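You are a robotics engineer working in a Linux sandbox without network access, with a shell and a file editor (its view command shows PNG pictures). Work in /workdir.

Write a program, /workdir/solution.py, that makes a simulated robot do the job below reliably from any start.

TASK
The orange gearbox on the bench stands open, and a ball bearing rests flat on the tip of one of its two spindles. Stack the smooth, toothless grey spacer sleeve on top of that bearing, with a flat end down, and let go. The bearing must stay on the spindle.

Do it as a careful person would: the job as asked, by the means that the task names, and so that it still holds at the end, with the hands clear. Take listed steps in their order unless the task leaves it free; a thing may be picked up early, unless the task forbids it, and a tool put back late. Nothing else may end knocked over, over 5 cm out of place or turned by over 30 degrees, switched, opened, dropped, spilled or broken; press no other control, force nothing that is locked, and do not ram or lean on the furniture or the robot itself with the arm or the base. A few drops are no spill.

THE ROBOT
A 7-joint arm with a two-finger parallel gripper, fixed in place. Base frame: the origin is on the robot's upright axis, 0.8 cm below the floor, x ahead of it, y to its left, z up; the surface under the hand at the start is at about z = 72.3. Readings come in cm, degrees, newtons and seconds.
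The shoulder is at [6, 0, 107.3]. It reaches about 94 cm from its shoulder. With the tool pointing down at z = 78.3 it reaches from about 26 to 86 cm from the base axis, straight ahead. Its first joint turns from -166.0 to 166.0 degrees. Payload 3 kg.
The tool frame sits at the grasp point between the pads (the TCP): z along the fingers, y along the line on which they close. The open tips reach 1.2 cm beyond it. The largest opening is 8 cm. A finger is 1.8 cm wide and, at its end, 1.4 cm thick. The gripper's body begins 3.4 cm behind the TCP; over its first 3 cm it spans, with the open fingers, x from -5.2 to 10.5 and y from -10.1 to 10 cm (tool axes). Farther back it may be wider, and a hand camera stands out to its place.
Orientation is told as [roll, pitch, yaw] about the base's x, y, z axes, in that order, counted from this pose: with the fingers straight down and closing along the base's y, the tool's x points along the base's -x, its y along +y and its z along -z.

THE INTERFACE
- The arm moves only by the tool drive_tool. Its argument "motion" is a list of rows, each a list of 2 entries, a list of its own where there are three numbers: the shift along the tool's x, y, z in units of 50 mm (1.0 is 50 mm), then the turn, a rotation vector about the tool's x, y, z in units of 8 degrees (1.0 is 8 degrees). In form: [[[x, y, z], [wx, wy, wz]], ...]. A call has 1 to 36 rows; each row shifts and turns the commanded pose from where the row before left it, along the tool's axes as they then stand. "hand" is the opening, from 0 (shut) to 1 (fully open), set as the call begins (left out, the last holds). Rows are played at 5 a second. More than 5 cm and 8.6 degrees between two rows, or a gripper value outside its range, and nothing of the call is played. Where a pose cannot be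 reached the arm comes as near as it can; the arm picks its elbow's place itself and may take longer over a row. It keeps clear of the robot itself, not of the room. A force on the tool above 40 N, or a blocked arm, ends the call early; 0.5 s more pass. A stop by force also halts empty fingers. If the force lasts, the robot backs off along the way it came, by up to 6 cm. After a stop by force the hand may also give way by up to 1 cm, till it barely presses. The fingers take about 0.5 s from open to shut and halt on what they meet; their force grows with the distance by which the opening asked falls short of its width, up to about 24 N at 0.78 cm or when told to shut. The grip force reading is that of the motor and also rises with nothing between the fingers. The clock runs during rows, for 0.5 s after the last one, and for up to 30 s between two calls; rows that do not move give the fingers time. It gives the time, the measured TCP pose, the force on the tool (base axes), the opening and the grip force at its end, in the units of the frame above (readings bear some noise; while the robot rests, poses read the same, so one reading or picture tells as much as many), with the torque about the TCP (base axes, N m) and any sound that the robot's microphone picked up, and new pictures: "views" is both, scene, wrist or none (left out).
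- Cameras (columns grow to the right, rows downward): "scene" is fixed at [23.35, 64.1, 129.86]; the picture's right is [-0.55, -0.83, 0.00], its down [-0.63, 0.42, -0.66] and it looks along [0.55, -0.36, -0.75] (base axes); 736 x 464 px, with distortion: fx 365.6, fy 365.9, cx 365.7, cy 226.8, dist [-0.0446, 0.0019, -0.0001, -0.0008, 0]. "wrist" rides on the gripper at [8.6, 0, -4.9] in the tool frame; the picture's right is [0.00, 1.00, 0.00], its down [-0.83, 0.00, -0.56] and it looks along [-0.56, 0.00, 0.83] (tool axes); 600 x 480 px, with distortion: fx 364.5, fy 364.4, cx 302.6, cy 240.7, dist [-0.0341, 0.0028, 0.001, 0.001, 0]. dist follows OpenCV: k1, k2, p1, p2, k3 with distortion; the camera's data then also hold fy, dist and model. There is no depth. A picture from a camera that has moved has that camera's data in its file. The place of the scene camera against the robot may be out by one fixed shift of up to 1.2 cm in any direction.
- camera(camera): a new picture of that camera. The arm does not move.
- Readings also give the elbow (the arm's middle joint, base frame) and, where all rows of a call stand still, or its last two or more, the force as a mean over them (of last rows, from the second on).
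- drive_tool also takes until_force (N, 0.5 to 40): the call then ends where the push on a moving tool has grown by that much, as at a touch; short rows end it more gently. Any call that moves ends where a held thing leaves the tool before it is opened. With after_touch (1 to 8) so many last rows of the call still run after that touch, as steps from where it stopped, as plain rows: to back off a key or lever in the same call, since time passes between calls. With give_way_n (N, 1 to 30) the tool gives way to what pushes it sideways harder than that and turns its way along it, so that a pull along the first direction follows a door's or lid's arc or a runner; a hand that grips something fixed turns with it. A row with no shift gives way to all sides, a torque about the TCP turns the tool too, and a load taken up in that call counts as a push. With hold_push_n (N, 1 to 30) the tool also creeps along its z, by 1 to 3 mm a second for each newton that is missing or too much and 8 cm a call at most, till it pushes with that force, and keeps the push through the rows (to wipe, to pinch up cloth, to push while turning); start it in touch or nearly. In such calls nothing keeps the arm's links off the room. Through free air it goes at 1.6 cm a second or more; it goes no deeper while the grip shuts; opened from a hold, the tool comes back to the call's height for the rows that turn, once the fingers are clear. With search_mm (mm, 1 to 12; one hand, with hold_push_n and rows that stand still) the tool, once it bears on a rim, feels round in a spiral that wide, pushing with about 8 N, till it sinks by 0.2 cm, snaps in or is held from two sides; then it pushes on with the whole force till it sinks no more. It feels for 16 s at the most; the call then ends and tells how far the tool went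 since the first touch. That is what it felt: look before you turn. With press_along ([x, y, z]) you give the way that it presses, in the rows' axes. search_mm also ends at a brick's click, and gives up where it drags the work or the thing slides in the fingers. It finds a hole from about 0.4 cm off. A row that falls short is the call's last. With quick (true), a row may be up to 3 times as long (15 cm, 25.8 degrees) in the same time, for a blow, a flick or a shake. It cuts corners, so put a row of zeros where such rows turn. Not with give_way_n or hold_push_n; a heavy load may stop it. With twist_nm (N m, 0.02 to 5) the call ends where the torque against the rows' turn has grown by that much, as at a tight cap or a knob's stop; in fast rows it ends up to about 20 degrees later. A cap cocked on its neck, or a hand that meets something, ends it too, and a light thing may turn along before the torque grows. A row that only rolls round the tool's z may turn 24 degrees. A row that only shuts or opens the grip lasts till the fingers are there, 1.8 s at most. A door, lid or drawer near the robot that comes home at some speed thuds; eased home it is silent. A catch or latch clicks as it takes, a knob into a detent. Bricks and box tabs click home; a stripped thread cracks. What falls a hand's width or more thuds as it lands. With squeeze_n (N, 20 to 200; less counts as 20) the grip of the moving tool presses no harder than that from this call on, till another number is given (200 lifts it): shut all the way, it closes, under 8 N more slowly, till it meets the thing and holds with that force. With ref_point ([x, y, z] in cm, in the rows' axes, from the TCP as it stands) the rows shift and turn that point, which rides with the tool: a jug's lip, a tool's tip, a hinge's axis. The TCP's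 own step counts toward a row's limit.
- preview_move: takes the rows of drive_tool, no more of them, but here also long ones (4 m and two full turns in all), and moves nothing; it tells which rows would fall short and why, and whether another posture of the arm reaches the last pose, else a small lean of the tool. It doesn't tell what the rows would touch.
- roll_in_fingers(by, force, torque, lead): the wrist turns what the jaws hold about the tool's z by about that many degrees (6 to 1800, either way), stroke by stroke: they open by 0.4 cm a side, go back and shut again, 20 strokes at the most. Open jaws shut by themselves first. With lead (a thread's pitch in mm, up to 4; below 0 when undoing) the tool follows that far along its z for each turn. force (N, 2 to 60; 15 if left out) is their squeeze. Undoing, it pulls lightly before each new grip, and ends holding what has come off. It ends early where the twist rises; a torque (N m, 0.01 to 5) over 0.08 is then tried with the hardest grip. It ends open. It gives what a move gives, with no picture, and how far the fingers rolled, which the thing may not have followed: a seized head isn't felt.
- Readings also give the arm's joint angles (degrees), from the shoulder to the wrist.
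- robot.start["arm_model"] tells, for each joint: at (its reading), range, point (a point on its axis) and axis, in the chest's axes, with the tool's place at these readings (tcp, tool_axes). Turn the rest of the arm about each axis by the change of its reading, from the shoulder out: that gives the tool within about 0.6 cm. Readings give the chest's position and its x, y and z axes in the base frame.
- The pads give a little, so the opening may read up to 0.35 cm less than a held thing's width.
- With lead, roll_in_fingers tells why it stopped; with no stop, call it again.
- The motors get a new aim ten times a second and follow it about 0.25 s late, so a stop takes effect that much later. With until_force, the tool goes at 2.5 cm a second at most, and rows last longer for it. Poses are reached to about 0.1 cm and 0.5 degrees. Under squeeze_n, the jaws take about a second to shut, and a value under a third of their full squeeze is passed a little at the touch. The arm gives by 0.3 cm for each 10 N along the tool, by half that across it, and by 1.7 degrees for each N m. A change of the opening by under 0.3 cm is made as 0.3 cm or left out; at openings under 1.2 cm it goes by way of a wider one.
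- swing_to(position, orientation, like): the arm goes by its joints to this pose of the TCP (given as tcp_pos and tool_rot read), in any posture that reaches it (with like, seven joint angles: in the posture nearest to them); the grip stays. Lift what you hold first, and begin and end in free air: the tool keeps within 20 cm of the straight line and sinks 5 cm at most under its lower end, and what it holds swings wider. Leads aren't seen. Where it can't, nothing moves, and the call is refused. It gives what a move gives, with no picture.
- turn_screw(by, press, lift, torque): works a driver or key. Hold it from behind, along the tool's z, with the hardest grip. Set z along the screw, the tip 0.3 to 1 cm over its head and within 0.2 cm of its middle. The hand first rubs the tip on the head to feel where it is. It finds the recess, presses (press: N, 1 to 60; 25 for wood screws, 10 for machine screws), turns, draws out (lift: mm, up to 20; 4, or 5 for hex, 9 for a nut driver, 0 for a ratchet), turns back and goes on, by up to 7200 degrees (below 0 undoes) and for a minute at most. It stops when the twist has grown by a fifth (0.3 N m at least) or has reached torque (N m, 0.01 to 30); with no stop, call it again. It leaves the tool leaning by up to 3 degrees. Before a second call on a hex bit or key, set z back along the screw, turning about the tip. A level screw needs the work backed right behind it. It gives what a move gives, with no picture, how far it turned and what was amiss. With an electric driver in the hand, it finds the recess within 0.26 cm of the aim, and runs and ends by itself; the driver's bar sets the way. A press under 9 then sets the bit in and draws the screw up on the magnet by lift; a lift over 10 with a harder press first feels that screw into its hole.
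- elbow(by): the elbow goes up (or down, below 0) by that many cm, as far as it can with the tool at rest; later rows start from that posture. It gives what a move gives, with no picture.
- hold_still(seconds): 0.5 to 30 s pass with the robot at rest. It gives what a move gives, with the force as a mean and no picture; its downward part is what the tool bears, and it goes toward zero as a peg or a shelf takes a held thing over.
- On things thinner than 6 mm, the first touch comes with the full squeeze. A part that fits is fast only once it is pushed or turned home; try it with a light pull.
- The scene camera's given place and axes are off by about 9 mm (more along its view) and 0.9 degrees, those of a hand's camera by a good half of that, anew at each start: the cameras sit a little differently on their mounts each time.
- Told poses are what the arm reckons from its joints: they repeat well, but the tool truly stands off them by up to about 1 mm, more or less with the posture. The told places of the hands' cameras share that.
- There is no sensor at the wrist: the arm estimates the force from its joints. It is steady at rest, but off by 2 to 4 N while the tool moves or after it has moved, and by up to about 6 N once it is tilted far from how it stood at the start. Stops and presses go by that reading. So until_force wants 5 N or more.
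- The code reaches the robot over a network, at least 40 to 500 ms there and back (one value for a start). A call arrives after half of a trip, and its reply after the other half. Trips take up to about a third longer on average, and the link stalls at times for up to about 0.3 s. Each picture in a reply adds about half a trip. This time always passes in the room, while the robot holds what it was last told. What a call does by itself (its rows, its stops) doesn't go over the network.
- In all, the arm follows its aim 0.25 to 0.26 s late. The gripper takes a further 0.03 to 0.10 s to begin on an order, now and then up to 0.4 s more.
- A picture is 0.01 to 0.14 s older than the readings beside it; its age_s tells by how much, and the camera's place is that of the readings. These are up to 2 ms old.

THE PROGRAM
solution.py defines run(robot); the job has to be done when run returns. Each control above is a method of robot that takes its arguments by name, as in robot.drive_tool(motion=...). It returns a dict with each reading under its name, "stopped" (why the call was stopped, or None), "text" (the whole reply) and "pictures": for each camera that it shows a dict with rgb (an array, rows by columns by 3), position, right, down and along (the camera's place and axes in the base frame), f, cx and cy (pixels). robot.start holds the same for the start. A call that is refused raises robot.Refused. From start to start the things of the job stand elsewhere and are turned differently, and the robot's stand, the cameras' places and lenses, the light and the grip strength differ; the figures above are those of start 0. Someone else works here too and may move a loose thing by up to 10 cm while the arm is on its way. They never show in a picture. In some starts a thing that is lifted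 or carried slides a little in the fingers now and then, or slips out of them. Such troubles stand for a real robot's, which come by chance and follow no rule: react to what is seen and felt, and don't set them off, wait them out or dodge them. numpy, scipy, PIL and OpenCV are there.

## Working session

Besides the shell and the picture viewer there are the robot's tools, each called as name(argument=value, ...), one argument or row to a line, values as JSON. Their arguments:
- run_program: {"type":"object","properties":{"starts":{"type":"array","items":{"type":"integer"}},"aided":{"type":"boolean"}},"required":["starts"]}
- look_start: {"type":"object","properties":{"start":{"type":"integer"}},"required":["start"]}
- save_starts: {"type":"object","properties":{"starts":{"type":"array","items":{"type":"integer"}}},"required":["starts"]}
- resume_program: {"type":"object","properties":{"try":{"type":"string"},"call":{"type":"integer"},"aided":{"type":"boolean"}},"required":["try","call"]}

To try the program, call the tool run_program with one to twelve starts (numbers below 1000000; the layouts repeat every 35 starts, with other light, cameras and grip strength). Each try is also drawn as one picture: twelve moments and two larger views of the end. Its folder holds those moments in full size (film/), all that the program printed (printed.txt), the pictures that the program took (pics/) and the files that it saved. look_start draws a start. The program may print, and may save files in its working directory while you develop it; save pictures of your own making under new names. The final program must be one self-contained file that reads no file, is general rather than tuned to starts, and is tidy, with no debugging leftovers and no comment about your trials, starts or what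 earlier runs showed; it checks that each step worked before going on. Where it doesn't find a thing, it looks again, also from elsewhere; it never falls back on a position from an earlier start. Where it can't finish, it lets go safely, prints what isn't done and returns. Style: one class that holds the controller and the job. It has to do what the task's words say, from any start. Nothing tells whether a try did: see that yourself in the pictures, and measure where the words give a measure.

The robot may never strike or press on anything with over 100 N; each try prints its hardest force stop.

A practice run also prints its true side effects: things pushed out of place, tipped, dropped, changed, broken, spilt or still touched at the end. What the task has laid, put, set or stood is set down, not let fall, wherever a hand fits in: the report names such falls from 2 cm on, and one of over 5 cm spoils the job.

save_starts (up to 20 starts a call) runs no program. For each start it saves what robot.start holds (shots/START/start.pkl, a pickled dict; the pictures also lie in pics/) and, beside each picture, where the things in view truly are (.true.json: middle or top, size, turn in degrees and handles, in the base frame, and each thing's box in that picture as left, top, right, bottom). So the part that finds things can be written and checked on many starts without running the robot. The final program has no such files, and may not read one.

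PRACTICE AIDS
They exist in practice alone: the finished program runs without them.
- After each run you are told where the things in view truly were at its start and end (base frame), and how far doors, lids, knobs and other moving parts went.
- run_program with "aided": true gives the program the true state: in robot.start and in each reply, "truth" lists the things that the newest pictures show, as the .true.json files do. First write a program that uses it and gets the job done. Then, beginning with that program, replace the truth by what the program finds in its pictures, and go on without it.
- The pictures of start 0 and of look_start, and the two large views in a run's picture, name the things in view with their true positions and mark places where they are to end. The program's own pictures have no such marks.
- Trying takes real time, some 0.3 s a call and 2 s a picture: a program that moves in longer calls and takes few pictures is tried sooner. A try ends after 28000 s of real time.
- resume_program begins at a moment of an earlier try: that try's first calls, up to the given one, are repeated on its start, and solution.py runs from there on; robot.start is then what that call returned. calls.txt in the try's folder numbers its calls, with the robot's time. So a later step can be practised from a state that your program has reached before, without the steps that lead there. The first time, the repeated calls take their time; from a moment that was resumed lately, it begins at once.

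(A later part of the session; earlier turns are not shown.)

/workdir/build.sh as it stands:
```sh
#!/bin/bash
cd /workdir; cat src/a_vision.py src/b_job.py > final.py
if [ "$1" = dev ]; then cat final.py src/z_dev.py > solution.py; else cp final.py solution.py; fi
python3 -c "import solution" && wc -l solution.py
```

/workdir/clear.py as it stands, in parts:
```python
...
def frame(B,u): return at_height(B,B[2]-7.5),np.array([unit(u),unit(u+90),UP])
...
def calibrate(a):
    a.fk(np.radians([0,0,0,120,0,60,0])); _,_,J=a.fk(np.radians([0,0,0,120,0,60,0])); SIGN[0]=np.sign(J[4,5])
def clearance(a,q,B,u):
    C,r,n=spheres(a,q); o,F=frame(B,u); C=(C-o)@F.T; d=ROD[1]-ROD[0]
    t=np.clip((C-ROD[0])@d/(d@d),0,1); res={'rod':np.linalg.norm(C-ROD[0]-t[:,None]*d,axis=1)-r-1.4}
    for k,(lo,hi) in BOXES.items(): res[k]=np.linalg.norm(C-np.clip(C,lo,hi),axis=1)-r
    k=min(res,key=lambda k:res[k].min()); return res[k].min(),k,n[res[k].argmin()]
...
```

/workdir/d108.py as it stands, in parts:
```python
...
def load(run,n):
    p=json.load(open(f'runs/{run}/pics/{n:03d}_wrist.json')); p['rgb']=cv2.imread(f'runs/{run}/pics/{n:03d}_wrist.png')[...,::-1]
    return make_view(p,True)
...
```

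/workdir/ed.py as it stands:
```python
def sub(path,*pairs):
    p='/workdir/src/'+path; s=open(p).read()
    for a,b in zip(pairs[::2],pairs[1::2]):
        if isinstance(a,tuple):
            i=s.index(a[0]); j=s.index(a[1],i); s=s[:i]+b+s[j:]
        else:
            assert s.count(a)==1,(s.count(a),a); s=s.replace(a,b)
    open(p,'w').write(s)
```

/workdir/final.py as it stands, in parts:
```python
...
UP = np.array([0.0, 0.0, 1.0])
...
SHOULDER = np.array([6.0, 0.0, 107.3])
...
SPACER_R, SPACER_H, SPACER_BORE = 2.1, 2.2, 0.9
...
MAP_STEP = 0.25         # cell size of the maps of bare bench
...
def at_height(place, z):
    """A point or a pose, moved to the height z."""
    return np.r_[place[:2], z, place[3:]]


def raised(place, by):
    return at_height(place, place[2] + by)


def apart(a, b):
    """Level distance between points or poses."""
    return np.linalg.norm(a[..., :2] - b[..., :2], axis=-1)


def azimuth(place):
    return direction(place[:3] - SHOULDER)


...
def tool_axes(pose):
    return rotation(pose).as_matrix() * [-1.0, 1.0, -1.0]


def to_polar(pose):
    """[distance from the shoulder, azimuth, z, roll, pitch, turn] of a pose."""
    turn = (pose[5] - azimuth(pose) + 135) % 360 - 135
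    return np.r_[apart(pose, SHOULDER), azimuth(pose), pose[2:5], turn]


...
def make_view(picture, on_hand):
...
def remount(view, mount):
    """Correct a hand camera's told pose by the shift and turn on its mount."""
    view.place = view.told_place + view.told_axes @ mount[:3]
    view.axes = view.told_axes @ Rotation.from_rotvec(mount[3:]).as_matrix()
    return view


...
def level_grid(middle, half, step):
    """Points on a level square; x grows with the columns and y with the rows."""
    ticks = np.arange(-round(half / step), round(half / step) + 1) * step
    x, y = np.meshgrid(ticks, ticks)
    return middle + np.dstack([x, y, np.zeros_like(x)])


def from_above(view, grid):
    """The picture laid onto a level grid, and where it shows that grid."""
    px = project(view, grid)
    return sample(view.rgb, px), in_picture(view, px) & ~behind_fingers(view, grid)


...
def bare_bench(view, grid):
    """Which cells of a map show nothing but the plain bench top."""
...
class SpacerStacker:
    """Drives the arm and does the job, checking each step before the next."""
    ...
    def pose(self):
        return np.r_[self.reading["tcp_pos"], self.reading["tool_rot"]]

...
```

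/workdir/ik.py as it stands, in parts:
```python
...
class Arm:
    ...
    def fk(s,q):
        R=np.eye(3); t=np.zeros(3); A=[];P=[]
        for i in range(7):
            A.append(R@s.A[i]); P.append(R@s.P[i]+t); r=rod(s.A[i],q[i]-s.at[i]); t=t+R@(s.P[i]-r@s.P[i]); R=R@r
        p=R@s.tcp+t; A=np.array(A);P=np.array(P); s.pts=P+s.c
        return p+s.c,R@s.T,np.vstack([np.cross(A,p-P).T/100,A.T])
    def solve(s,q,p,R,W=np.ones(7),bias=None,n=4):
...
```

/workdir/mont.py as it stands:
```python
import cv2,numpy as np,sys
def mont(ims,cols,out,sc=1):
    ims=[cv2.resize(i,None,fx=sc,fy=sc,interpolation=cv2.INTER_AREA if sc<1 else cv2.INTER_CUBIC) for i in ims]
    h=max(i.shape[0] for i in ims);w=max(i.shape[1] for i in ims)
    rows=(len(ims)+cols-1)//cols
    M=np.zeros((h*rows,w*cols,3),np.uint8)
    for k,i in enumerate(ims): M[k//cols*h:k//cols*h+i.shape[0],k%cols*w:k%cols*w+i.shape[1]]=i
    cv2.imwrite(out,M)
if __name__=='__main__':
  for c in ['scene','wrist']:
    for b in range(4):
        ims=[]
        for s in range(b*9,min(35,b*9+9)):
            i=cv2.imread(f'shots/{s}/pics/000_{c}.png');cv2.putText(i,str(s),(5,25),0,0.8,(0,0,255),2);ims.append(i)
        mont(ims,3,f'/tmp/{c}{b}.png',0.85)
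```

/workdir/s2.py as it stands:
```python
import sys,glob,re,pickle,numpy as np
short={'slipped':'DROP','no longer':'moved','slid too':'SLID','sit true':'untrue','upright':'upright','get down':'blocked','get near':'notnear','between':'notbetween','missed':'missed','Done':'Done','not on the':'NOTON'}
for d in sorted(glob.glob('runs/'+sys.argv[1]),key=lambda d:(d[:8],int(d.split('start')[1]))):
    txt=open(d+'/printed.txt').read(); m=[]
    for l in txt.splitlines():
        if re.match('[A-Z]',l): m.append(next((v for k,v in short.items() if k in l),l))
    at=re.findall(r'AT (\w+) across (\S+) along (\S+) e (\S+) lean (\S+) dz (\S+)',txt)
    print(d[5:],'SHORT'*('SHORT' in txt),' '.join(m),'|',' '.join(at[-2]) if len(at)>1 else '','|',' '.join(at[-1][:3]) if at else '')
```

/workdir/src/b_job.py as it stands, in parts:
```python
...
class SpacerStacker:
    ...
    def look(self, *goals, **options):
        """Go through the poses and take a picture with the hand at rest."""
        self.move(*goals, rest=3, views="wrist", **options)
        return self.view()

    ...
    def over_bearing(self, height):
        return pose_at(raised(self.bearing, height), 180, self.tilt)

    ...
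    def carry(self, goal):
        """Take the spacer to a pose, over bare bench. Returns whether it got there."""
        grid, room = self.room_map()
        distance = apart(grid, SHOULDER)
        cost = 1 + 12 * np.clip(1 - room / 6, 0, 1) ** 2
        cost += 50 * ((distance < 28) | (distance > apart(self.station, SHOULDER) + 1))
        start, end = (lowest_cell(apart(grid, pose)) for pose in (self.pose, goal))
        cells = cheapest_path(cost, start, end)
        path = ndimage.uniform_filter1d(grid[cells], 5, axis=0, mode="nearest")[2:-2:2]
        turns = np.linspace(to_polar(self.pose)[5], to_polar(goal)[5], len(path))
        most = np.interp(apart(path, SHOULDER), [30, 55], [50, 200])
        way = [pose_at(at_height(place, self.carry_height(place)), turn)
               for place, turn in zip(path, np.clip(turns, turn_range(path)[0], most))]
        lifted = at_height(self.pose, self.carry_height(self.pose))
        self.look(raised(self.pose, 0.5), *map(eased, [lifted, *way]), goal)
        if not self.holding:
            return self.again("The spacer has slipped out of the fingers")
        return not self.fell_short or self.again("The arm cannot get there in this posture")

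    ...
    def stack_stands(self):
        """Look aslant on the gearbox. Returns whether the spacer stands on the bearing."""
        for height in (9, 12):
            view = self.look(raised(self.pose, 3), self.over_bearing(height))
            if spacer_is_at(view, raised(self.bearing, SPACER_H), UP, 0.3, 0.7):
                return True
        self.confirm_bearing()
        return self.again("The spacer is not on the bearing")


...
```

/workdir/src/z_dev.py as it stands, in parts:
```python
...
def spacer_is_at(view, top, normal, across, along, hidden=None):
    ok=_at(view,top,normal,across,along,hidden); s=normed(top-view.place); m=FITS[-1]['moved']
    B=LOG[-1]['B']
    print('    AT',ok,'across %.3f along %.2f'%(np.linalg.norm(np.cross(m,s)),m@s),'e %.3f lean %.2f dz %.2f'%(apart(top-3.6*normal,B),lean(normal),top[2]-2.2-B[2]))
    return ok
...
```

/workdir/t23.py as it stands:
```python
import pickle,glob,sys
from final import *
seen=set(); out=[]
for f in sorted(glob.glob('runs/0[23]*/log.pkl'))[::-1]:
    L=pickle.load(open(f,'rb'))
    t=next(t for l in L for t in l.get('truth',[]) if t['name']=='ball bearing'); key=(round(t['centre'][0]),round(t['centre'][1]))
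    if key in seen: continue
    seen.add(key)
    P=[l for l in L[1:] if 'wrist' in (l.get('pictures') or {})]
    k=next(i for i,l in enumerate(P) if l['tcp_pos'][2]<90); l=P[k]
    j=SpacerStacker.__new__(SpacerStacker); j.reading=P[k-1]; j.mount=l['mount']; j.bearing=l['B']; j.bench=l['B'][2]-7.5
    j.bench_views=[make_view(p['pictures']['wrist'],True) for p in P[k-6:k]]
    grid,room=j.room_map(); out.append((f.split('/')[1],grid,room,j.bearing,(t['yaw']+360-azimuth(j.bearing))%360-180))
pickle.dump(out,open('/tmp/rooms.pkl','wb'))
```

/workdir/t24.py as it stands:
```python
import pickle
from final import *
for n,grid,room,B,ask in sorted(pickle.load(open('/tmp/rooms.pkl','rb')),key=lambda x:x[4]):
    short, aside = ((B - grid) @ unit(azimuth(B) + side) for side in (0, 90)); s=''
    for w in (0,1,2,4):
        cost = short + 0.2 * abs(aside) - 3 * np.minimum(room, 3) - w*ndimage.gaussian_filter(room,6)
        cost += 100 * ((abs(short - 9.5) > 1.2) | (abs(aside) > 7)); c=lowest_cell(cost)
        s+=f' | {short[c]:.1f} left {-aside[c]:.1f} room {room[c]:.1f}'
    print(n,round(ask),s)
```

```bash
cd /workdir && python3 s2.py '035*'; cut -c1-190 runs/035_start7796/printed.txt | grep -v '^ *$' | head -150
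```

```text
035_start131  Done | True 0.003 -0.01 0.037 0.35 0.09 | True 0.067 -0.08
035_start7030  Done | True 0.009 -0.03 0.035 0.23 0.07 | True 0.036 -0.10
035_start7236  moved Done | True 0.015 -0.06 0.036 0.15 0.11 | True 0.066 -0.13
035_start7376  Done | True 0.015 -0.00 0.054 0.15 0.11 | True 0.095 -0.11
035_start7656  moved untrue Done | True 0.005 -0.00 0.030 0.22 0.10 | True 0.072 -0.12
035_start7796  DROP DROP SLID untrue Done | True 0.008 0.01 0.080 0.26 0.22 | True 0.039 -0.48
3.4 look/move 10 [46.15, 17.94, 111.99] [-0.2, -9.8, 23.9] F [-0.18, 1.37, 0.68] gap 8.0  
6.6 look/move 10 [34.26, 33.72, 112.06] [-0.1, 21.7, 50.2] F [-0.36, 0.31, 0.43] gap 8.0  
10.6 look/move 16 [49.98, 0.02, 111.93] [0.4, 22.2, 0.1] F [-0.55, 0.27, 2.17] gap 8.0  
14.2 measure_bearing/move 9 [45.85, 18.6, 111.85] [-0.3, -4.7, 25.0] F [0.5, 0.77, 0.28] gap 8.0  
29.5 measure_bearing/move 26 [73.91, 31.85, 94.88] [-0.3, -5.1, 25.0] F [0.73, 1.44, 1.09] gap 8.0  
31.0 look/move 4 [74.03, 31.82, 94.81] [0.2, -5.1, 24.9] F [-0.26, 2.31, 1.18] gap 8.0  
    fit measure_bearing ball sup 0.93 moved [ 2.68  1.19 -2.56] lean [0. 0.] ERR [0.38, 0.49, -1.16, 0]
35.1 look/move 16 [76.7, 27.93, 92.8] [-0.1, -0.1, 115.3] F [0.14, 1.84, 1.16] gap 8.0  
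    fit measure_bearing ball sup 0.97 moved [ 0.06  0.13 -0.12] lean [0. 0.] ERR [-0.36, 0.42, -1.28, 0]
40.0 look/move 20 [85.16, 36.58, 93.62] [0.0, 29.8, -155.2] F [-0.38, 0.73, -0.29] gap 8.0  
    fit measure_bearing ball sup 1.00 moved [-0.07 -0.06  0.2 ] lean [0. 0.] ERR [0.34, 0.2, -0.65, 0]
42.9 look/move 9 [77.62, 38.31, 81.54] [0.3, 46.0, -155.1] F [0.44, -0.81, 0.55] gap 8.0  
    fit measure_bearing ball sup 0.99 moved [0.01 0.01 0.17] lean [0. 0.] ERR [0.05, 0.08, -0.06, 0]
45.3 look/move 7 [88.08, 37.9, 81.75] [-0.5, 45.7, -155.3] F [1.18, 0.44, 0.51] gap 8.0  
    fit measure_bearing ball sup 0.99 moved [-0.    0.06 -0.01] lean [0. 0.] ERR [-0.03, 0.1, -0.06, 0]
52.1 fly_to/move 30 [42.52, 34.9, 88.1] [-0.4, 30.2, 109.9] F [-0.24, 1.37, 0.4] gap 8.0  
53.7 fly_to/move 4 [42.49, 34.77, 88.22] [0.2, 29.7, 110.2] F [-0.83, 1.73, -0.39] gap 8.0  
    fit pick_spacer/find_spacer spacer sup 0.94 moved [ 0.03 -0.07  0.57] lean [0. 0.] ERR [-0.03, 0.1, 0.58, 0]
58.6 fly_to/move 19 [44.82, 31.63, 85.66] [-0.1, 45.8, 27.8] F [0.06, 1.23, 0.99] gap 5.6  
63.8 fly_to/move 10 [44.94, 31.68, 75.9] [0.0, 46.3, 28.4] F [0.24, 1.53, 0.47] gap 5.6  
    fit pick_spacer/refit spacer sup 0.74 moved [ 0.06 -0.06 -0.45] lean [0. 0.] ERR [0.04, 0.04, 0.13, 0]
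65.6 close_on/move 4 [44.89, 31.62, 74.66] [-0.1, 45.8, 28.3] F [0.76, 2.09, -0.14] gap 5.6  
70.1 close_on/touch_down 19 [44.99, 31.67, 72.62] [-0.1, 45.8, 27.8] F [1.02, 2.1, 0.09] gap 5.6  
71.6 look/move 4 [44.95, 31.69, 72.72] [-0.1, 45.8, 28.3] F [1.08, 1.11, 0.74] gap 5.6  
    fit close_on/refit spacer sup 0.94 moved [-0.04 -0.01  0.03] lean [0. 0.] ERR [-0.01, 0.03, 0.16, 0]
73.5 pick_spacer/close_on 4 [44.95, 31.69, 72.72] [0.0, 45.8, 28.3] F [1.1, 1.09, 0.8] gap 4.1  
76.0 look/move 36 [48.39, 31.84, 76.6] [0.0, 30.3, 36.9] F [-1.3, 0.3, 1.8] gap 0.0 stopped in row 7: the held thing left the tool; the commanded pose is  
The spacer has slipped out of the fingers; trying again.
78.0 empty_hand 4 [48.38, 31.85, 76.59] [0.1, 30.2, 36.9] F [-1.11, 0.39, 1.75] gap 5.57  
80.5 empty_hand/move 9 [48.45, 31.81, 85.61] [0.0, 30.2, 36.9] F [0.65, 0.52, 1.39] gap 5.57  
84.8 fly_to/move 17 [47.35, 35.04, 88.23] [0.2, 29.8, 107.2] F [-0.34, 2.61, -0.65] gap 7.97  
86.3 fly_to/move 4 [47.4, 34.97, 88.26] [-0.1, 30.3, 106.7] F [0.5, 2.34, 0.08] gap 7.97  
    fit pick_spacer/find_spacer spacer sup 0.99 moved [ 0.04 -0.06  0.64] lean [0. 0.] ERR [0.02, -0.03, 0.65, 0]
91.5 fly_to/move 20 [46.41, 33.01, 85.64] [-0.1, 45.7, 28.1] F [0.41, 1.34, 0.37] gap 5.57  
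96.7 fly_to/move 10 [46.41, 33.17, 75.87] [-0.1, 46.2, 28.1] F [1.23, 0.98, 1.0] gap 5.57  
    fit pick_spacer/refit spacer sup 0.69 moved [-0.03  0.   -0.52] lean [0. 0.] ERR [-0.01, -0.03, 0.14, 0]
    GLINT 0.40 [-0.01, -0.03, 0.14, 0]
98.5 close_on/move 4 [46.4, 33.04, 74.72] [-0.1, 45.7, 28.6] F [1.17, 1.72, 0.86] gap 5.57  
103.0 close_on/touch_down 19 [46.48, 33.1, 72.68] [0.3, 45.8, 28.6] F [0.62, 1.19, 0.68] gap 5.57  
104.5 look/move 4 [46.38, 33.07, 72.66] [0.4, 46.3, 28.2] F [0.75, 1.41, 0.25] gap 5.57  
    fit close_on/refit spacer sup 0.86 moved [-0.   -0.01  0.01] lean [0. 0.] ERR [-0.01, -0.04, 0.15, 0]
106.4 pick_spacer/close_on 4 [46.38, 33.07, 72.66] [0.4, 46.3, 28.2] F [0.73, 1.41, 0.27] gap 4.1  
110.6 look/move 36 [58.83, 33.51, 76.73] [-0.2, 29.1, 83.5] F [-0.3, 1.8, -0.4] gap 0.0 stopped in row 16: the held thing left the tool; the commanded pose is 
The spacer has slipped out of the fingers; trying again.
112.7 empty_hand 4 [58.82, 33.54, 76.7] [-0.2, 29.1, 83.4] F [0.15, 2.08, -0.3] gap 5.63  
115.0 empty_hand/move 8 [58.77, 33.52, 85.62] [-0.2, 29.2, 83.4] F [-0.45, 0.79, 1.52] gap 5.63  
119.3 fly_to/move 17 [56.41, 35.72, 88.33] [0.2, 29.9, 137.6] F [-0.22, 1.44, 0.37] gap 8.0  
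120.8 fly_to/move 4 [56.39, 35.68, 88.23] [-0.2, 30.0, 137.8] F [-0.22, 0.87, 0.19] gap 8.0  
    fit pick_spacer/find_spacer spacer sup 0.91 moved [-0.07  0.18 -0.12] lean [0. 0.] ERR [-0.13, 0.03, -0.11, 0]
122.7 fly_to/move 5 [54.63, 38.28, 88.2] [-0.1, 30.0, 150.9] F [-0.83, -0.93, 0.54] gap 8.0  
124.2 fly_to/move 4 [54.75, 38.32, 88.28] [-0.1, 30.0, 150.9] F [-0.3, -0.19, 0.52] gap 8.0  
    fit pick_spacer/find_spacer spacer sup 0.98 moved [0.07 0.07 0.93] lean [0. 0.] ERR [-0.09, -0.02, 0.94, 0]
126.0 fly_to/move 3 [54.76, 38.32, 88.28] [-0.1, 30.0, 150.9] F [-0.34, -0.21, 0.52] gap 5.6  
132.7 fly_to/move 12 [57.57, 36.65, 75.97] [0.1, 45.7, 144.7] F [-0.9, 1.36, 0.31] gap 5.6  
    fit pick_spacer/refit spacer sup 0.74 moved [ 0.01  0.03 -0.79] lean [0. 0.] ERR [-0.08, 0.01, 0.15, 0]
    GLINT 0.38 [-0.08, 0.01, 0.15, 0]
134.5 close_on/move 4 [57.61, 36.7, 74.71] [0.4, 46.2, 144.4] F [-0.52, 1.0, -0.12] gap 5.6  
139.0 close_on/touch_down 19 [57.66, 36.73, 72.72] [0.1, 45.9, 144.6] F [0.72, 0.25, 0.47] gap 5.6  
140.5 look/move 4 [57.61, 36.7, 72.72] [0.1, 45.9, 144.6] F [0.41, 0.51, -0.14] gap 5.6  
    fit close_on/refit spacer sup 0.86 moved [ 0.01  0.01 -0.02] lean [0. 0.] ERR [-0.07, 0.01, 0.13, 0]
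142.4 pick_spacer/close_on 4 [57.61, 36.69, 72.72] [0.0, 45.9, 144.5] F [0.31, 0.46, -0.19] gap 4.16  
149.3 look/move 29 [77.64, 38.27, 81.64] [-0.3, 46.1, -155.6] F [-0.33, 0.35, -1.24] gap 4.13  
    fit measure_held/confirm_bearing ball sup 0.99 moved [-0.02  0.02 -0.01] lean [0. 0.] ERR [-0.05, 0.07, 0.0, 0]
    fit stack/measure_held spacer sup 0.98 moved [ 0.04  0.07 -0.28] lean [-6.2 -2.7] ERR [-0.09, 0.1, 0.08, 7]
    fit stack/measure_held spacer sup 0.98 moved [0.04 0.07 0.22] lean [-6.2 -2.7] ERR [-0.09, 0.1, 0.08, 7]
    fit stack/measure_held spacer sup 0.98 moved [0.04 0.07 0.72] lean [-6.2 -2.7] ERR [-0.09, 0.1, 0.08, 7]
The spacer has slid too far in the fingers; trying again.
158.2 look/move 36 [53.86, 26.03, 76.61] [0.0, 30.3, 98.7] F [2.1, 0.2, -1.6] gap 4.13  
159.4 look/move 2 [53.88, 26.02, 76.62] [0.0, 30.3, 98.7] F [2.1, 0.23, -1.59] gap 4.13  
161.6 set_down/move 7 [53.77, 26.07, 74.59] [-0.1, 45.8, 128.6] F [0.11, 1.53, -2.24] gap 4.13  
165.4 set_down/touch_down 30 [53.86, 26.13, 73.21] [-0.1, 45.8, 128.6] F [0.0, -1.5, 0.7] gap 4.13 stopped in row 15: the force on the tool changed by as much as was ask 
167.4 set_down/touch_down 18 [53.83, 26.07, 72.95] [-0.2, 45.9, 128.5] F [-0.8, -0.4, 1.1] gap 4.13 stopped in row 6: the force on the tool changed by as much as was aske 
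168.8 set_down/touch_down 16 [53.83, 26.11, 72.95] [-0.2, 45.9, 128.5] F [-1.1, -0.3, 1.1] gap 4.13 stopped in row 4: the force on the tool changed by as much as was aske 
170.5 empty_hand 4 [53.83, 26.12, 72.95] [-0.2, 45.9, 128.5] F [-0.35, -0.29, 0.89] gap 5.63  
173.4 empty_hand/move 11 [53.79, 26.07, 85.63] [-0.2, 45.9, 128.5] F [0.43, 0.95, -0.16] gap 5.63  
177.6 fly_to/move 16 [53.33, 29.3, 88.23] [0.0, 29.8, 98.5] F [-0.2, 0.84, 0.41] gap 8.0  
179.1 fly_to/move 4 [53.28, 29.4, 88.22] [0.0, 29.8, 98.6] F [0.07, 0.52, 0.32] gap 8.0  
    fit pick_spacer/find_spacer spacer sup 0.98 moved [-0.01 -0.04  0.52] lean [0. 0.] ERR [-0.04, 0.04, 0.53, 0]
181.4 fly_to/move 6 [54.02, 25.99, 85.7] [0.3, 46.0, 96.0] F [-0.33, 1.03, 1.24] gap 5.6  
186.6 fly_to/move 10 [54.01, 26.08, 75.82] [-0.1, 46.0, 95.3] F [0.49, 0.9, 1.72] gap 5.6  
    fit pick_spacer/refit spacer sup 0.73 moved [ 0.02  0.01 -0.46] lean [0. 0.] ERR [-0.02, 0.05, 0.07, 0]
    GLINT 0.44 [-0.02, 0.05, 0.07, 0]
188.4 close_on/move 4 [53.88, 26.05, 74.61] [-0.1, 46.0, 95.3] F [0.37, 1.41, 1.15] gap 5.6  
192.9 close_on/touch_down 19 [54.08, 26.01, 72.73] [-0.1, 46.0, 95.3] F [-0.21, 0.13, 0.37] gap 5.6  
194.4 look/move 4 [53.95, 26.06, 72.63] [-0.1, 46.0, 95.8] F [0.8, 0.37, 0.14] gap 5.6  
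    fit close_on/refit spacer sup 0.89 moved [-0.01 -0.04  0.07] lean [0. 0.] ERR [-0.03, 0.0, 0.14, 0]
196.3 pick_spacer/close_on 4 [53.96, 26.06, 72.62] [-0.1, 46.0, 95.8] F [1.0, 0.34, 0.29] gap 4.13  
204.8 look/move 36 [77.58, 36.64, 81.6] [0.1, 26.5, -156.3] F [-0.9, 0.9, -0.9] gap 4.06  
206.8 look/move 6 [77.8, 38.27, 81.41] [0.1, 45.6, -155.2] F [-1.18, -1.03, -1.08] gap 4.06  
    fit measure_held/confirm_bearing ball sup 0.99 moved [-0.   -0.02  0.01] lean [0. 0.] ERR [-0.05, 0.05, 0.02, 0]
    fit stack/measure_held spacer sup 0.98 moved [ 0.21  0.13 -0.31] lean [-1.4 -1.3] ERR [-0.0, 0.05, 0.11, 2]
    fit stack/measure_held spacer sup 0.98 moved [0.21 0.13 0.18] lean [-1.4 -1.3] ERR [-0.0, 0.05, 0.11, 2]
    fit stack/measure_held spacer sup 0.98 moved [0.21 0.13 0.68] lean [-1.4 -1.3] ERR [-0.0, 0.05, 0.11, 2]
210.2 look/move 12 [87.74, 37.72, 81.09] [0.5, 43.9, -154.7] F [0.5, 1.4, -0.63] gap 4.06  
    fit stack/lower_onto_bearing spacer sup 0.94 moved [-0.01  0.   -0.23] lean [ 0.1 -0.3] ERR [-0.03, 0.09, 0.23, 1]
    AT False across 0.040 along 0.22 e 0.090 lean 0.30 dz 0.73
The spacer does not sit true on the bearing; trying again.
214.1 look/move 15 [77.66, 38.39, 81.56] [0.4, 45.9, -155.2] F [-0.22, -0.12, -0.37] gap 4.06  
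    fit measure_held/confirm_bearing ball sup 1.00 moved [-0.01 -0.   -0.02] lean [0. 0.] ERR [-0.06, 0.05, -0.0, 0]
    fit stack/measure_held spacer sup 0.95 moved [ 0.2   0.12 -0.61] lean [-2.2 -1.4] ERR [-0.05, 0.07, 0.16, 3]
    fit stack/measure_held spacer sup 0.95 moved [ 0.2   0.12 -0.11] lean [-2.2 -1.4] ERR [-0.05, 0.07, 0.16, 3]
    fit stack/measure_held spacer sup 0.95 moved [0.2  0.12 0.38] lean [-2.2 -1.4] ERR [-0.05, 0.06, 0.16, 3]
217.5 look/move 12 [87.84, 37.76, 81.32] [0.5, 43.2, -155.0] F [-0.22, 0.7, -1.07] gap 4.06  
    fit stack/lower_onto_bearing spacer sup 0.97 moved [0.   0.01 0.01] lean [ 0.2 -0.2] ERR [0.0, 0.14, 0.24, 1]
    AT True across 0.008 along -0.01 e 0.051 lean 0.31 dz 0.74
221.5 stack/lower_onto_bearing 25 [87.83, 37.86, 80.81] [1.2, 43.6, -154.5] F [-0.5, 0.9, -0.2] gap 4.06 stopped in row 16: the force on the tool changed by as much as was ask 
223.3 look/move 5 [87.77, 37.83, 81.19] [1.2, 43.6, -154.4] F [-0.48, -0.04, -1.35] gap 4.06  
    fit stack/lower_onto_bearing spacer sup 0.97 moved [-0. -0. -0.] lean [-0.4  0.1] ERR [0.04, 0.07, 0.18, 1]
    AT True across 0.003 along 0.00 e 0.028 lean 0.37 dz 0.59
226.7 stack/lower_onto_bearing 23 [87.9, 37.81, 80.84] [1.3, 43.1, -154.9] F [1.3, 0.2, 1.1] gap 4.06 stopped in row 13: the force on the tool changed by as much as was ask 
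228.6 look/move 5 [87.83, 37.85, 81.19] [1.2, 43.1, -155.0] F [0.04, 0.36, -1.86] gap 4.06  
    fit stack/lower_onto_bearing spacer sup 0.97 moved [-0.   -0.    0.01] lean [0.1 0.3] ERR [-0.02, 0.09, 0.2, 0]
    AT True across 0.005 along -0.01 e 0.050 lean 0.30 dz 0.59
232.0 stack/lower_onto_bearing 23 [87.85, 37.8, 80.81] [0.8, 43.5, -154.9] F [-0.2, -0.6, 1.4] gap 4.06 stopped in row 13: the force on the tool changed by as much as was ask 
    fit stack/lower_onto_bearing spacer sup 0.94 moved [-0.   -0.01 -0.01] lean [-0.2 -0.2] ERR [0.01, 0.15, 0.21, 0]
    AT True across 0.008 along 0.01 e 0.080 lean 0.26 dz 0.22
234.0 stack 5 [87.85, 37.79, 80.81] [0.8, 43.5, -154.9] F [-0.05, -0.72, 1.51] gap 5.57  
236.3 stack/move 8 [87.88, 37.72, 84.75] [0.8, 43.5, -154.9] F [-0.44, -0.09, -0.31] gap 5.57  
238.1 look/move 5 [88.02, 38.06, 87.22] [-0.3, 46.0, -155.2] F [-0.09, 0.38, 0.13] gap 5.57  
    fit stack_stands spacer sup 0.82 moved [0.09 0.04 0.48] lean [0. 0.] ERR [0.03, 0.09, 0.47, 0]
    AT True across 0.039 along -0.48 e 0.000 lean 0.00 dz 0.00
240.3 move 7 [77.67, 38.26, 93.53] [0.3, 45.8, -155.1] F [-1.07, 0.39, 0.58] gap 5.57  
Done: the spacer stands on the bearing, and the hand is clear.
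```

View /workdir/runs/035_start131/film.png

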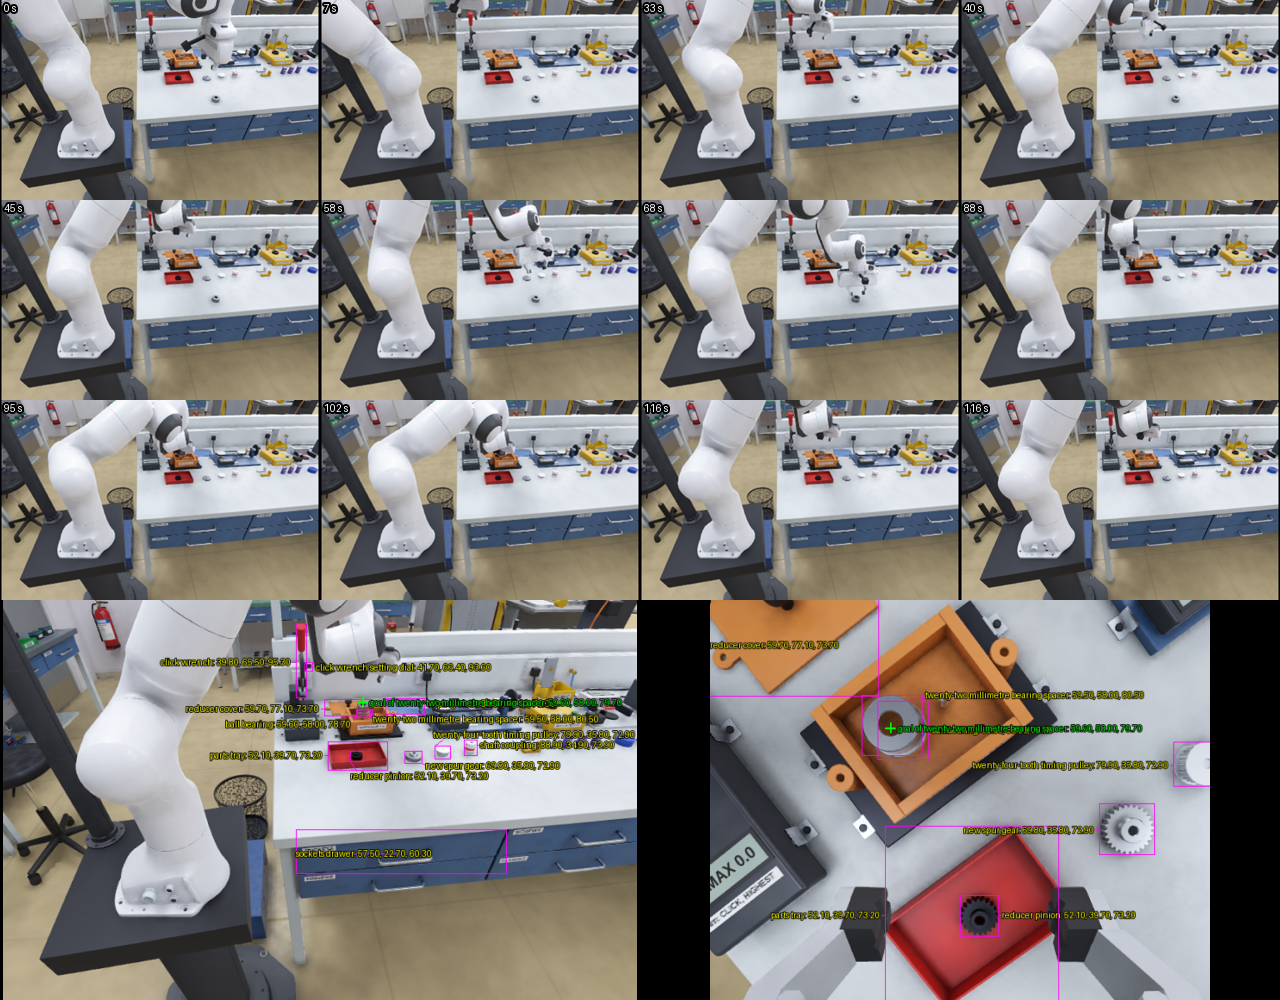

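```bash
cd /workdir && cat > t25.py <<'E'
import pickle,glob,sys,clear
from ik import Arm
from final import *
for f in sorted(glob.glob('runs/'+sys.argv[1]+'/log.pkl')):
    L=pickle.load(open(f,'rb')); a=Arm(L[0]); clear.calibrate(a)
    t=next(t for l in L for t in l.get('truth',[]) if t['name']=='ball bearing'); B=raised(np.array(t['centre']),.7); u=t['yaw']+180
    C=sorted((clear.clearance(a,np.radians(l['joint angles']),B,u),l['tag'],(to_polar(np.r_[l['tcp_pos'],l['tool_rot']])-[apart(B,SHOULDER),azimuth(B),B[2]-7.5,0,0,0]).round().astype(int).tolist()) for l in L if 'joint angles' in l)
    print(f.split('/')[1],'askew %.0f'%((u-azimuth(B)+180)%360-180),*[f'| {c[0]:.1f} {c[1]}-{c[2]} {tag} {p}' for c,tag,p in C[:3]])
E
python3 t25.py '035*'; python3 t23.py; python3 t24.py | tail -7
```

```text
035_start131 askew 37 | 4.1 tester-finger look/move [-14, 2, 11, 0, 8, 168] | 5.1 rod-hand measure_bearing/move [-7, 0, 23, 0, -5, 0] | 5.2 rod-hand look/move [-7, 0, 23, 0, -5, 0]
035_start7030 askew -31 | 6.8 tester-camera look/move [-8, 13, 7, 0, 8, 170] | 10.8 tester-finger stack [0, 0, 9, 0, 36, 180] | 10.8 tester-finger stack/lower_onto_bearing [0, 0, 9, 0, 36, 180]
035_start7236 askew 37 | 3.1 tester-finger look/move [-23, 9, 6, 0, 8, 182] | 5.1 rod-bulge look/move [-7, 0, 23, 0, -5, 0] | 5.1 rod-bulge measure_bearing/move [-7, 0, 23, 0, -5, 0]
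035_start7376 askew 7 | 9.2 tester-finger look/move [-10, 1, 11, 0, 30, 179] | 9.3 tester-finger look/move [-10, 1, 11, 0, 30, 180] | 9.4 rod-hand look/move [-3, 0, 24, 0, 30, 180]
035_start7656 askew 32 | 5.5 rod-bulge look/move [-6, 0, 22, 0, -5, 0] | 5.6 rod-bulge measure_bearing/move [-6, 0, 22, 0, -5, 0] | 5.8 rod-hand look/move [-3, 0, 24, 0, 30, 180]
035_start7796 askew -31 | 11.0 tester-finger stack/lower_onto_bearing [0, 0, 10, 1, 44, 181] | 11.1 tester-finger stack/lower_onto_bearing [0, 0, 10, 1, 44, 180] | 11.1 tester-finger stack/lower_onto_bearing [0, 0, 10, 1, 43, 180]
028_start75 -24  | 9.5 left 4.6 room 2.5 | 9.5 left 4.6 room 2.5 | 9.5 left 4.6 room 2.5 | 9.5 left 4.6 room 2.5
026_start86 -23  | 9.5 left 6.8 room 3.2 | 9.5 left 6.8 room 3.2 | 9.5 left 6.8 room 3.2 | 10.3 left 5.0 room 3.3
025_start60 0  | 10.4 left 1.9 room 2.3 | 10.4 left 1.9 room 2.3 | 10.3 left 2.9 room 2.2 | -48.6 left -1.0 room 19.5
035_start7376 7  | 10.5 left 0.9 room 2.5 | 10.5 left 0.9 room 2.5 | 10.3 left -6.3 room 2.5 | -56.2 left -2.1 room 19.4
026_start78 13  | 10.0 left -4.0 room 2.7 | 10.5 left -6.1 room 3.5 | 10.5 left -6.1 room 3.5 | 10.5 left -6.1 room 3.5
035_start7656 32  | 8.8 left -5.5 room 2.2 | 8.8 left -5.5 room 2.2 | 8.8 left -5.5 room 2.2 | -57.5 left 5.4 room 16.8
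035_start7236 37  | 8.9 left -5.4 room 2.2 | 8.9 left -5.4 room 2.2 | 8.9 left -5.4 room 2.2 | -60.9 left 6.0 room 13.2
```

```bash
cd /workdir && cat > t25.py <<'E'
import pickle,glob,sys,clear
from ik import Arm
from final import *
for f in sorted(glob.glob('runs/'+sys.argv[1]+'/log.pkl')):
    L=pickle.load(open(f,'rb')); a=Arm(L[0]); clear.calibrate(a)
    t=next(t for l in L for t in l.get('truth',[]) if t['name']=='ball bearing'); B=raised(np.array(t['centre']),.7); u=t['yaw']+180; o,F=clear.frame(B,u)
    C=[]
    for l0,l in zip(L,L[1:]):
        q=np.radians(l0['joint angles']); p,R,_=a.fk(q); c=[]
        for d,w in l['args'].get('motion',[]):
            p=p+R@np.array(d)*5; R=R@Rotation.from_rotvec(np.array(w)*8,degrees=True).as_matrix(); q,e=a.solve(q,p,R,n=4)
            c.append((clear.clearance(a,q,B,u),l['clock'],l['tag'],l['finger_gap'],((p-o)@F.T).round().astype(int).tolist()))
        if c: C.append(min(c))
    print(f.split('/')[1],'askew %.0f'%((u-azimuth(B)+180)%360-180),*[f'| {c[0]:.1f} {c[1]}-{c[2]} {r}' for c,*r in sorted(C)[:3]])
E
python3 t25.py '035*'
```

```text
035_start131 askew 37 | -0.9 tester-finger [87.9, 'look/move', 4.16, [-12, 19, 6]] | 3.9 rod-hand [33.5, 'measure_bearing/move', 8.0, [-9, 7, 25]] | 5.2 rod-hand [35.2, 'look/move', 8.0, [-6, 5, 23]]
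035_start7030 askew -31 | 6.8 tester-camera [81.6, 'look/move', 4.12, [-18, 10, 7]] | 7.4 tester-camera [84.9, 'look/move', 4.12, [-17, 9, 8]] | 10.6 tester-finger [99.0, 'stack/lower_onto_bearing', 4.12, [0, 0, 9]]
035_start7236 askew 37 | 0.2 tester-finger [102.7, 'look/move', 4.17, [-11, 18, 6]] | 3.3 tester-finger [98.8, 'look/move', 4.17, [-14, 21, 6]] | 3.9 rod-hand [27.8, 'measure_bearing/move', 8.01, [-10, 8, 26]]
035_start7376 askew 7 | -0.2 tester-finger [85.0, 'look/move', 4.16, [-11, 18, 6]] | 8.8 rod-hand [38.3, 'look/move', 8.0, [-4, 0, 24]] | 9.0 tester-hand [92.6, 'stack/lower_onto_bearing', 4.16, [0, 0, 9]]
035_start7656 askew 32 | 5.5 rod-hand [29.0, 'measure_bearing/move', 8.01, [-9, 5, 25]] | 5.6 rod-bulge [30.4, 'look/move', 8.01, [-5, 3, 22]] | 5.9 rod-hand [39.1, 'look/move', 8.01, [-3, 2, 24]]
035_start7796 askew -31 | 10.9 tester-finger [221.5, 'stack/lower_onto_bearing', 4.06, [0, 0, 9]] | 10.9 tester-finger [226.7, 'stack/lower_onto_bearing', 4.06, [0, 0, 9]] | 10.9 tester-finger [232.0, 'stack/lower_onto_bearing', 4.06, [0, 0, 10]]
```

```bash
cd /workdir && cat > t26.py <<'E'
import pickle,glob,sys
from final import *
from mont import mont
ims=[]
for n in sys.argv[1:]:
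    L=pickle.load(open(f'runs/{n}/log.pkl','rb'))
    i=next(i for i,l in enumerate(L) if l['tag'].endswith('close_on') and l['finger_gap']<4.5)
    P=[l for l in L[1:i] if 'wrist' in (l.get('pictures') or {})]
    k=next(i for i,l in enumerate(P) if l['tcp_pos'][2]<90); l=L[i]
    j=SpacerStacker.__new__(SpacerStacker); j.reading=l; j.mount=l['mount']; j.bearing=l['B']; j.bench=l['B'][2]-7.5
    j.bench_views=[make_view(p['pictures']['wrist'],True) for p in P[k-6:k+3]]
    grid=level_grid(at_height((j.pose[:3]+j.bearing)/2,j.bench),50,MAP_STEP)
    bare=np.any([bare_bench(remount(v,j.mount),grid) for v in j.bench_views],axis=0)
    rgb=np.zeros(grid.shape,np.float32)
    for v in j.bench_views[:6]:
        c,s=from_above(v,grid); rgb[s]=c[s]
    rgb[bare]=rgb[bare]*.6+[0,80,0]
    im=cv2.resize(np.uint8(rgb[...,::-1]),None,fx=2,fy=2); p=j.pose[:3]; R=tool_axes(j.pose)
    for m in L[i+1:i+3]:
        for d,w in m['args']['motion']:
            p=p+R@np.array(d)*5; R=R@Rotation.from_rotvec(np.array(w)*8,degrees=True).as_matrix()
            cv2.circle(im,tuple(((p-grid[0,0])[:2]*8).astype(int).tolist()),3,(255,0,0),-1)
    ims.append(np.ascontiguousarray(im[::-1][100:700,100:700]))
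mont(ims,2,'/tmp/a.png',1)
E
python3 t26.py 035_start131 035_start7376
```

```text
(no output)
```

View /tmp/a.png

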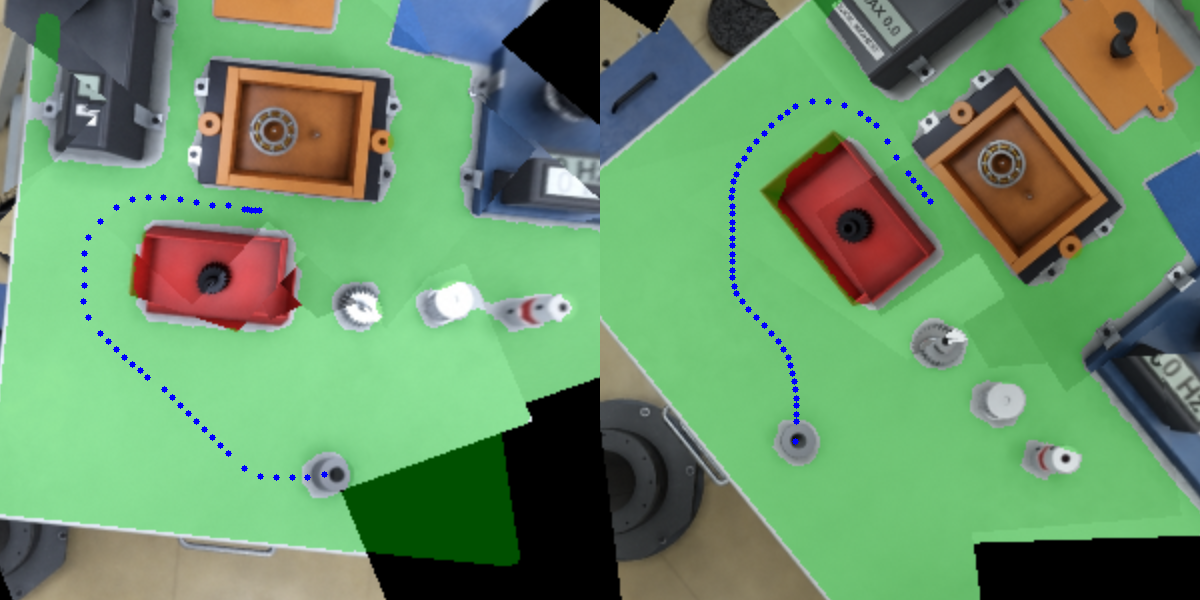

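```bash
cd /workdir && python3 - <<'E'
from ed import sub
sub('b_job.py',
"""        distance = apart(grid, SHOULDER)
        cost = 1 + 12 * np.clip(1 - room / 6, 0, 1) ** 2
        cost += 50 * ((distance < 28) | (distance > apart(self.station, SHOULDER) + 1))
""","""        distance, reach = apart(grid, SHOULDER), max(apart(self.station, SHOULDER) + 1, 77)
        cost = 1 + 12 * np.clip(1 - room / 6, 0, 1) ** 2
        cost += 50 * ((distance < 28) | (distance > reach))
""",
"""        for height in (9, 12):
            view = self.look(raised(self.pose, 3), self.over_bearing(height))
""","""        for pose in (self.over_bearing(9), raised(self.station, 5)):
            view = self.look(at_height(self.pose, pose[2]), pose)
""")
E
./build.sh; ASKEW=30,38 UMAX=-22 python3 mock.py 60 0.2 0.5;  UMAX=-22 python3 mock.py 160 0.2 0.5; WILD=1 python3 mock.py 100 0.2 0.5
cat >> src/z_dev.py <<'E'
_ss=SpacerStacker.stack_stands
def _both(s):
    ok=_ss(s); pose=raised(s.station,5)
    spacer_is_at(s.look(at_height(s.pose,pose[2]),pose),raised(s.bearing,SPACER_H),UP,.3,.7); return ok
SpacerStacker.stack_stands=_both
E
./build.sh dev
```

```text
1050 solution.py
done 60 of 60 first short Counter() rows 266.5 carry 38.0
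j3 [28. 38. 45. 48.] j5 [48. 65. 74. 79.]
failed [] short []
__init__               min  -1.7 <2:  19/60 rod-hand seed 4 askew 38 r 77 at [-9, 6, 23, 0, 30, 174]
carry                  min  -1.3 <2:  11/60 tester-finger seed 16 askew 31 r 81 at [-14, 5, 2, 0, 30, 166]
close_on               min  -1.3 <2:   4/60 tester-finger seed 16 askew 31 r 81 at [-14, 5, 2, 0, 30, 166]
close_on(g)            min  -1.3 <2:   3/60 tester-finger seed 16 askew 31 r 81 at [-14, 5, 5, 0, 30, 166]
empty_hand             min   1.1 <2:   2/34 rod-bulge seed 25 askew 32 r 81 at [-17, -3, 15, 0, 30, 43]
find_bearing           min   7.9 <2:   0/60 rod-hand seed 11 askew 35 r 76 at [-28, 10, 31, 0, -1, -51]
fly_to                 min   1.1 <2:   2/60 rod-bulge seed 25 askew 32 r 81 at [-17, -3, 15, 0, 30, 43]
fly_to(g)              min  -3.1 <2:   4/60 rod-wrist seed 14 askew 36 r 89 at [-21, 5, 14, 0, 36, 58]
lower_onto_bearing     min   4.1 <2:   0/60 rod-hand seed 4 askew 38 r 77 at [-8, 5, 11, 0, 30, 175]
lower_onto_bearing(g)  min   6.9 <2:   0/60 rod-bulge seed 56 askew 38 r 87 at [0, 0, 10, 0, 30, 180]
measure_bearing        min   1.7 <2:   1/60 rod-hand seed 4 askew 38 r 77 at [-8, 5, 17, 0, 30, 175]
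measure_bearing(g)     min   3.6 <2:   0/60 rod-bulge seed 57 askew 37 r 81 at [-7, 0, 23, 0, -5, 0]
stack                  min   5.2 <2:   0/60 rod-bulge seed 56 askew 38 r 87 at [0, 0, 13, 0, 30, 180]
stack_stands           min   3.8 <2:   0/60 rod-bulge seed 56 askew 38 r 87 at [0, 0, 17, 0, 30, 180]
touch_down(g)          min  -1.3 <2:   4/60 tester-finger seed 16 askew 31 r 81 at [-14, 5, 4, 0, 30, 166]
done 160 of 160 first short Counter() rows 285.0 carry 38.0
j3 [27. 39. 43. 52.] j5 [56. 71. 77. 89.]
failed [] short []
carry                  min   1.2 <2:   1/160 tester-finger seed 36 askew -13 r 78 at [-6, 16, 6, 0, 8, 108]
close_on               min   4.5 <2:   0/160 tester-camera seed 55 askew -33 r 75 at [-2, 14, 2, 0, 30, 181]
close_on(g)            min   5.2 <2:   0/160 tester-finger seed 55 askew -33 r 75 at [-2, 14, 5, 0, 30, 181]
empty_hand             min   4.8 <2:   0/101 tester-finger seed 55 askew -33 r 75 at [-1, 15, 9, 0, 8, 177]
fly_to                 min   5.5 <2:   0/160 rod-wrist seed 40 askew -12 r 71 at [-16, 7, 15, 0, 30, 31]
fly_to(g)              min   5.2 <2:   0/160 tester-finger seed 55 askew -33 r 75 at [-2, 14, 5, 0, 30, 181]
lower_onto_bearing     min   7.5 <2:   0/160 tester-finger seed 4 askew -11 r 72 at [-8, 5, 11, 0, 30, 175]
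measure_bearing        min   7.6 <2:   0/160 tester-finger seed 4 askew -11 r 72 at [-9, 6, 11, 0, 30, 174]
touch_down(g)          min   4.5 <2:   0/160 tester-camera seed 55 askew -33 r 75 at [-2, 14, 2, 0, 30, 181]
done 100 of 100 first short Counter({'swing:untangle': 23, 'short:stack_stands': 1}) rows 505.5 carry 61.5
j3 [31. 47. 53. 58.] j5 [60. 81. 90. 92.]
failed [] short [(5, 'untangle'), (6, 'untangle'), (9, 'untangle'), (13, 'untangle'), (18, 'untangle'), (19, 'untangle'), (21, 'untangle'), (33, 'untangle'), (44, 'untangle'), (48, 'untangle'), (55, 'untangle'), (58, 'untangle'), (60, 'stack_stands'), (61, 'untangle'), (67, 'untangle')]
carry                  min   2.6 <2:   0/100 tester-hand seed 11 askew -22 r 71 at [-9, 8, 2, 0, 30, 91]
close_on               min   2.4 <2:   0/100 tester-hand seed 11 askew -22 r 71 at [-9, 8, 2, 0, 30, 91]
close_on(g)            min   2.8 <2:   0/100 tester-finger seed 28 askew -17 r 71 at [-2, 23, 5, 0, 30, 181]
empty_hand             min   3.1 <2:   0/81 tester-finger seed 28 askew -17 r 71 at [-1, 24, 5, 0, 25, 181]
fly_to                 min   1.8 <2:   1/100 rod-wrist seed 11 askew -22 r 71 at [-17, 11, 15, 0, 48, 10]
fly_to(g)              min   1.8 <2:   1/100 rod-wrist seed 11 askew -22 r 71 at [-17, 11, 15, 0, 48, 10]
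lower_onto_bearing     min   7.5 <2:   0/100 tester-finger seed 4 askew -11 r 72 at [-8, 5, 11, 0, 30, 175]
measure_bearing        min   7.6 <2:   0/100 tester-finger seed 4 askew -11 r 72 at [-9, 6, 11, 0, 30, 174]
set_down(g)            min   6.7 <2:   0/70 tester-hand seed 28 askew -17 r 71 at [-11, 22, 5, 0, 30, 77]
touch_down(g)          min   2.4 <2:   0/100 tester-hand seed 11 askew -22 r 71 at [-9, 8, 2, 0, 30, 91]
1093 solution.py
```

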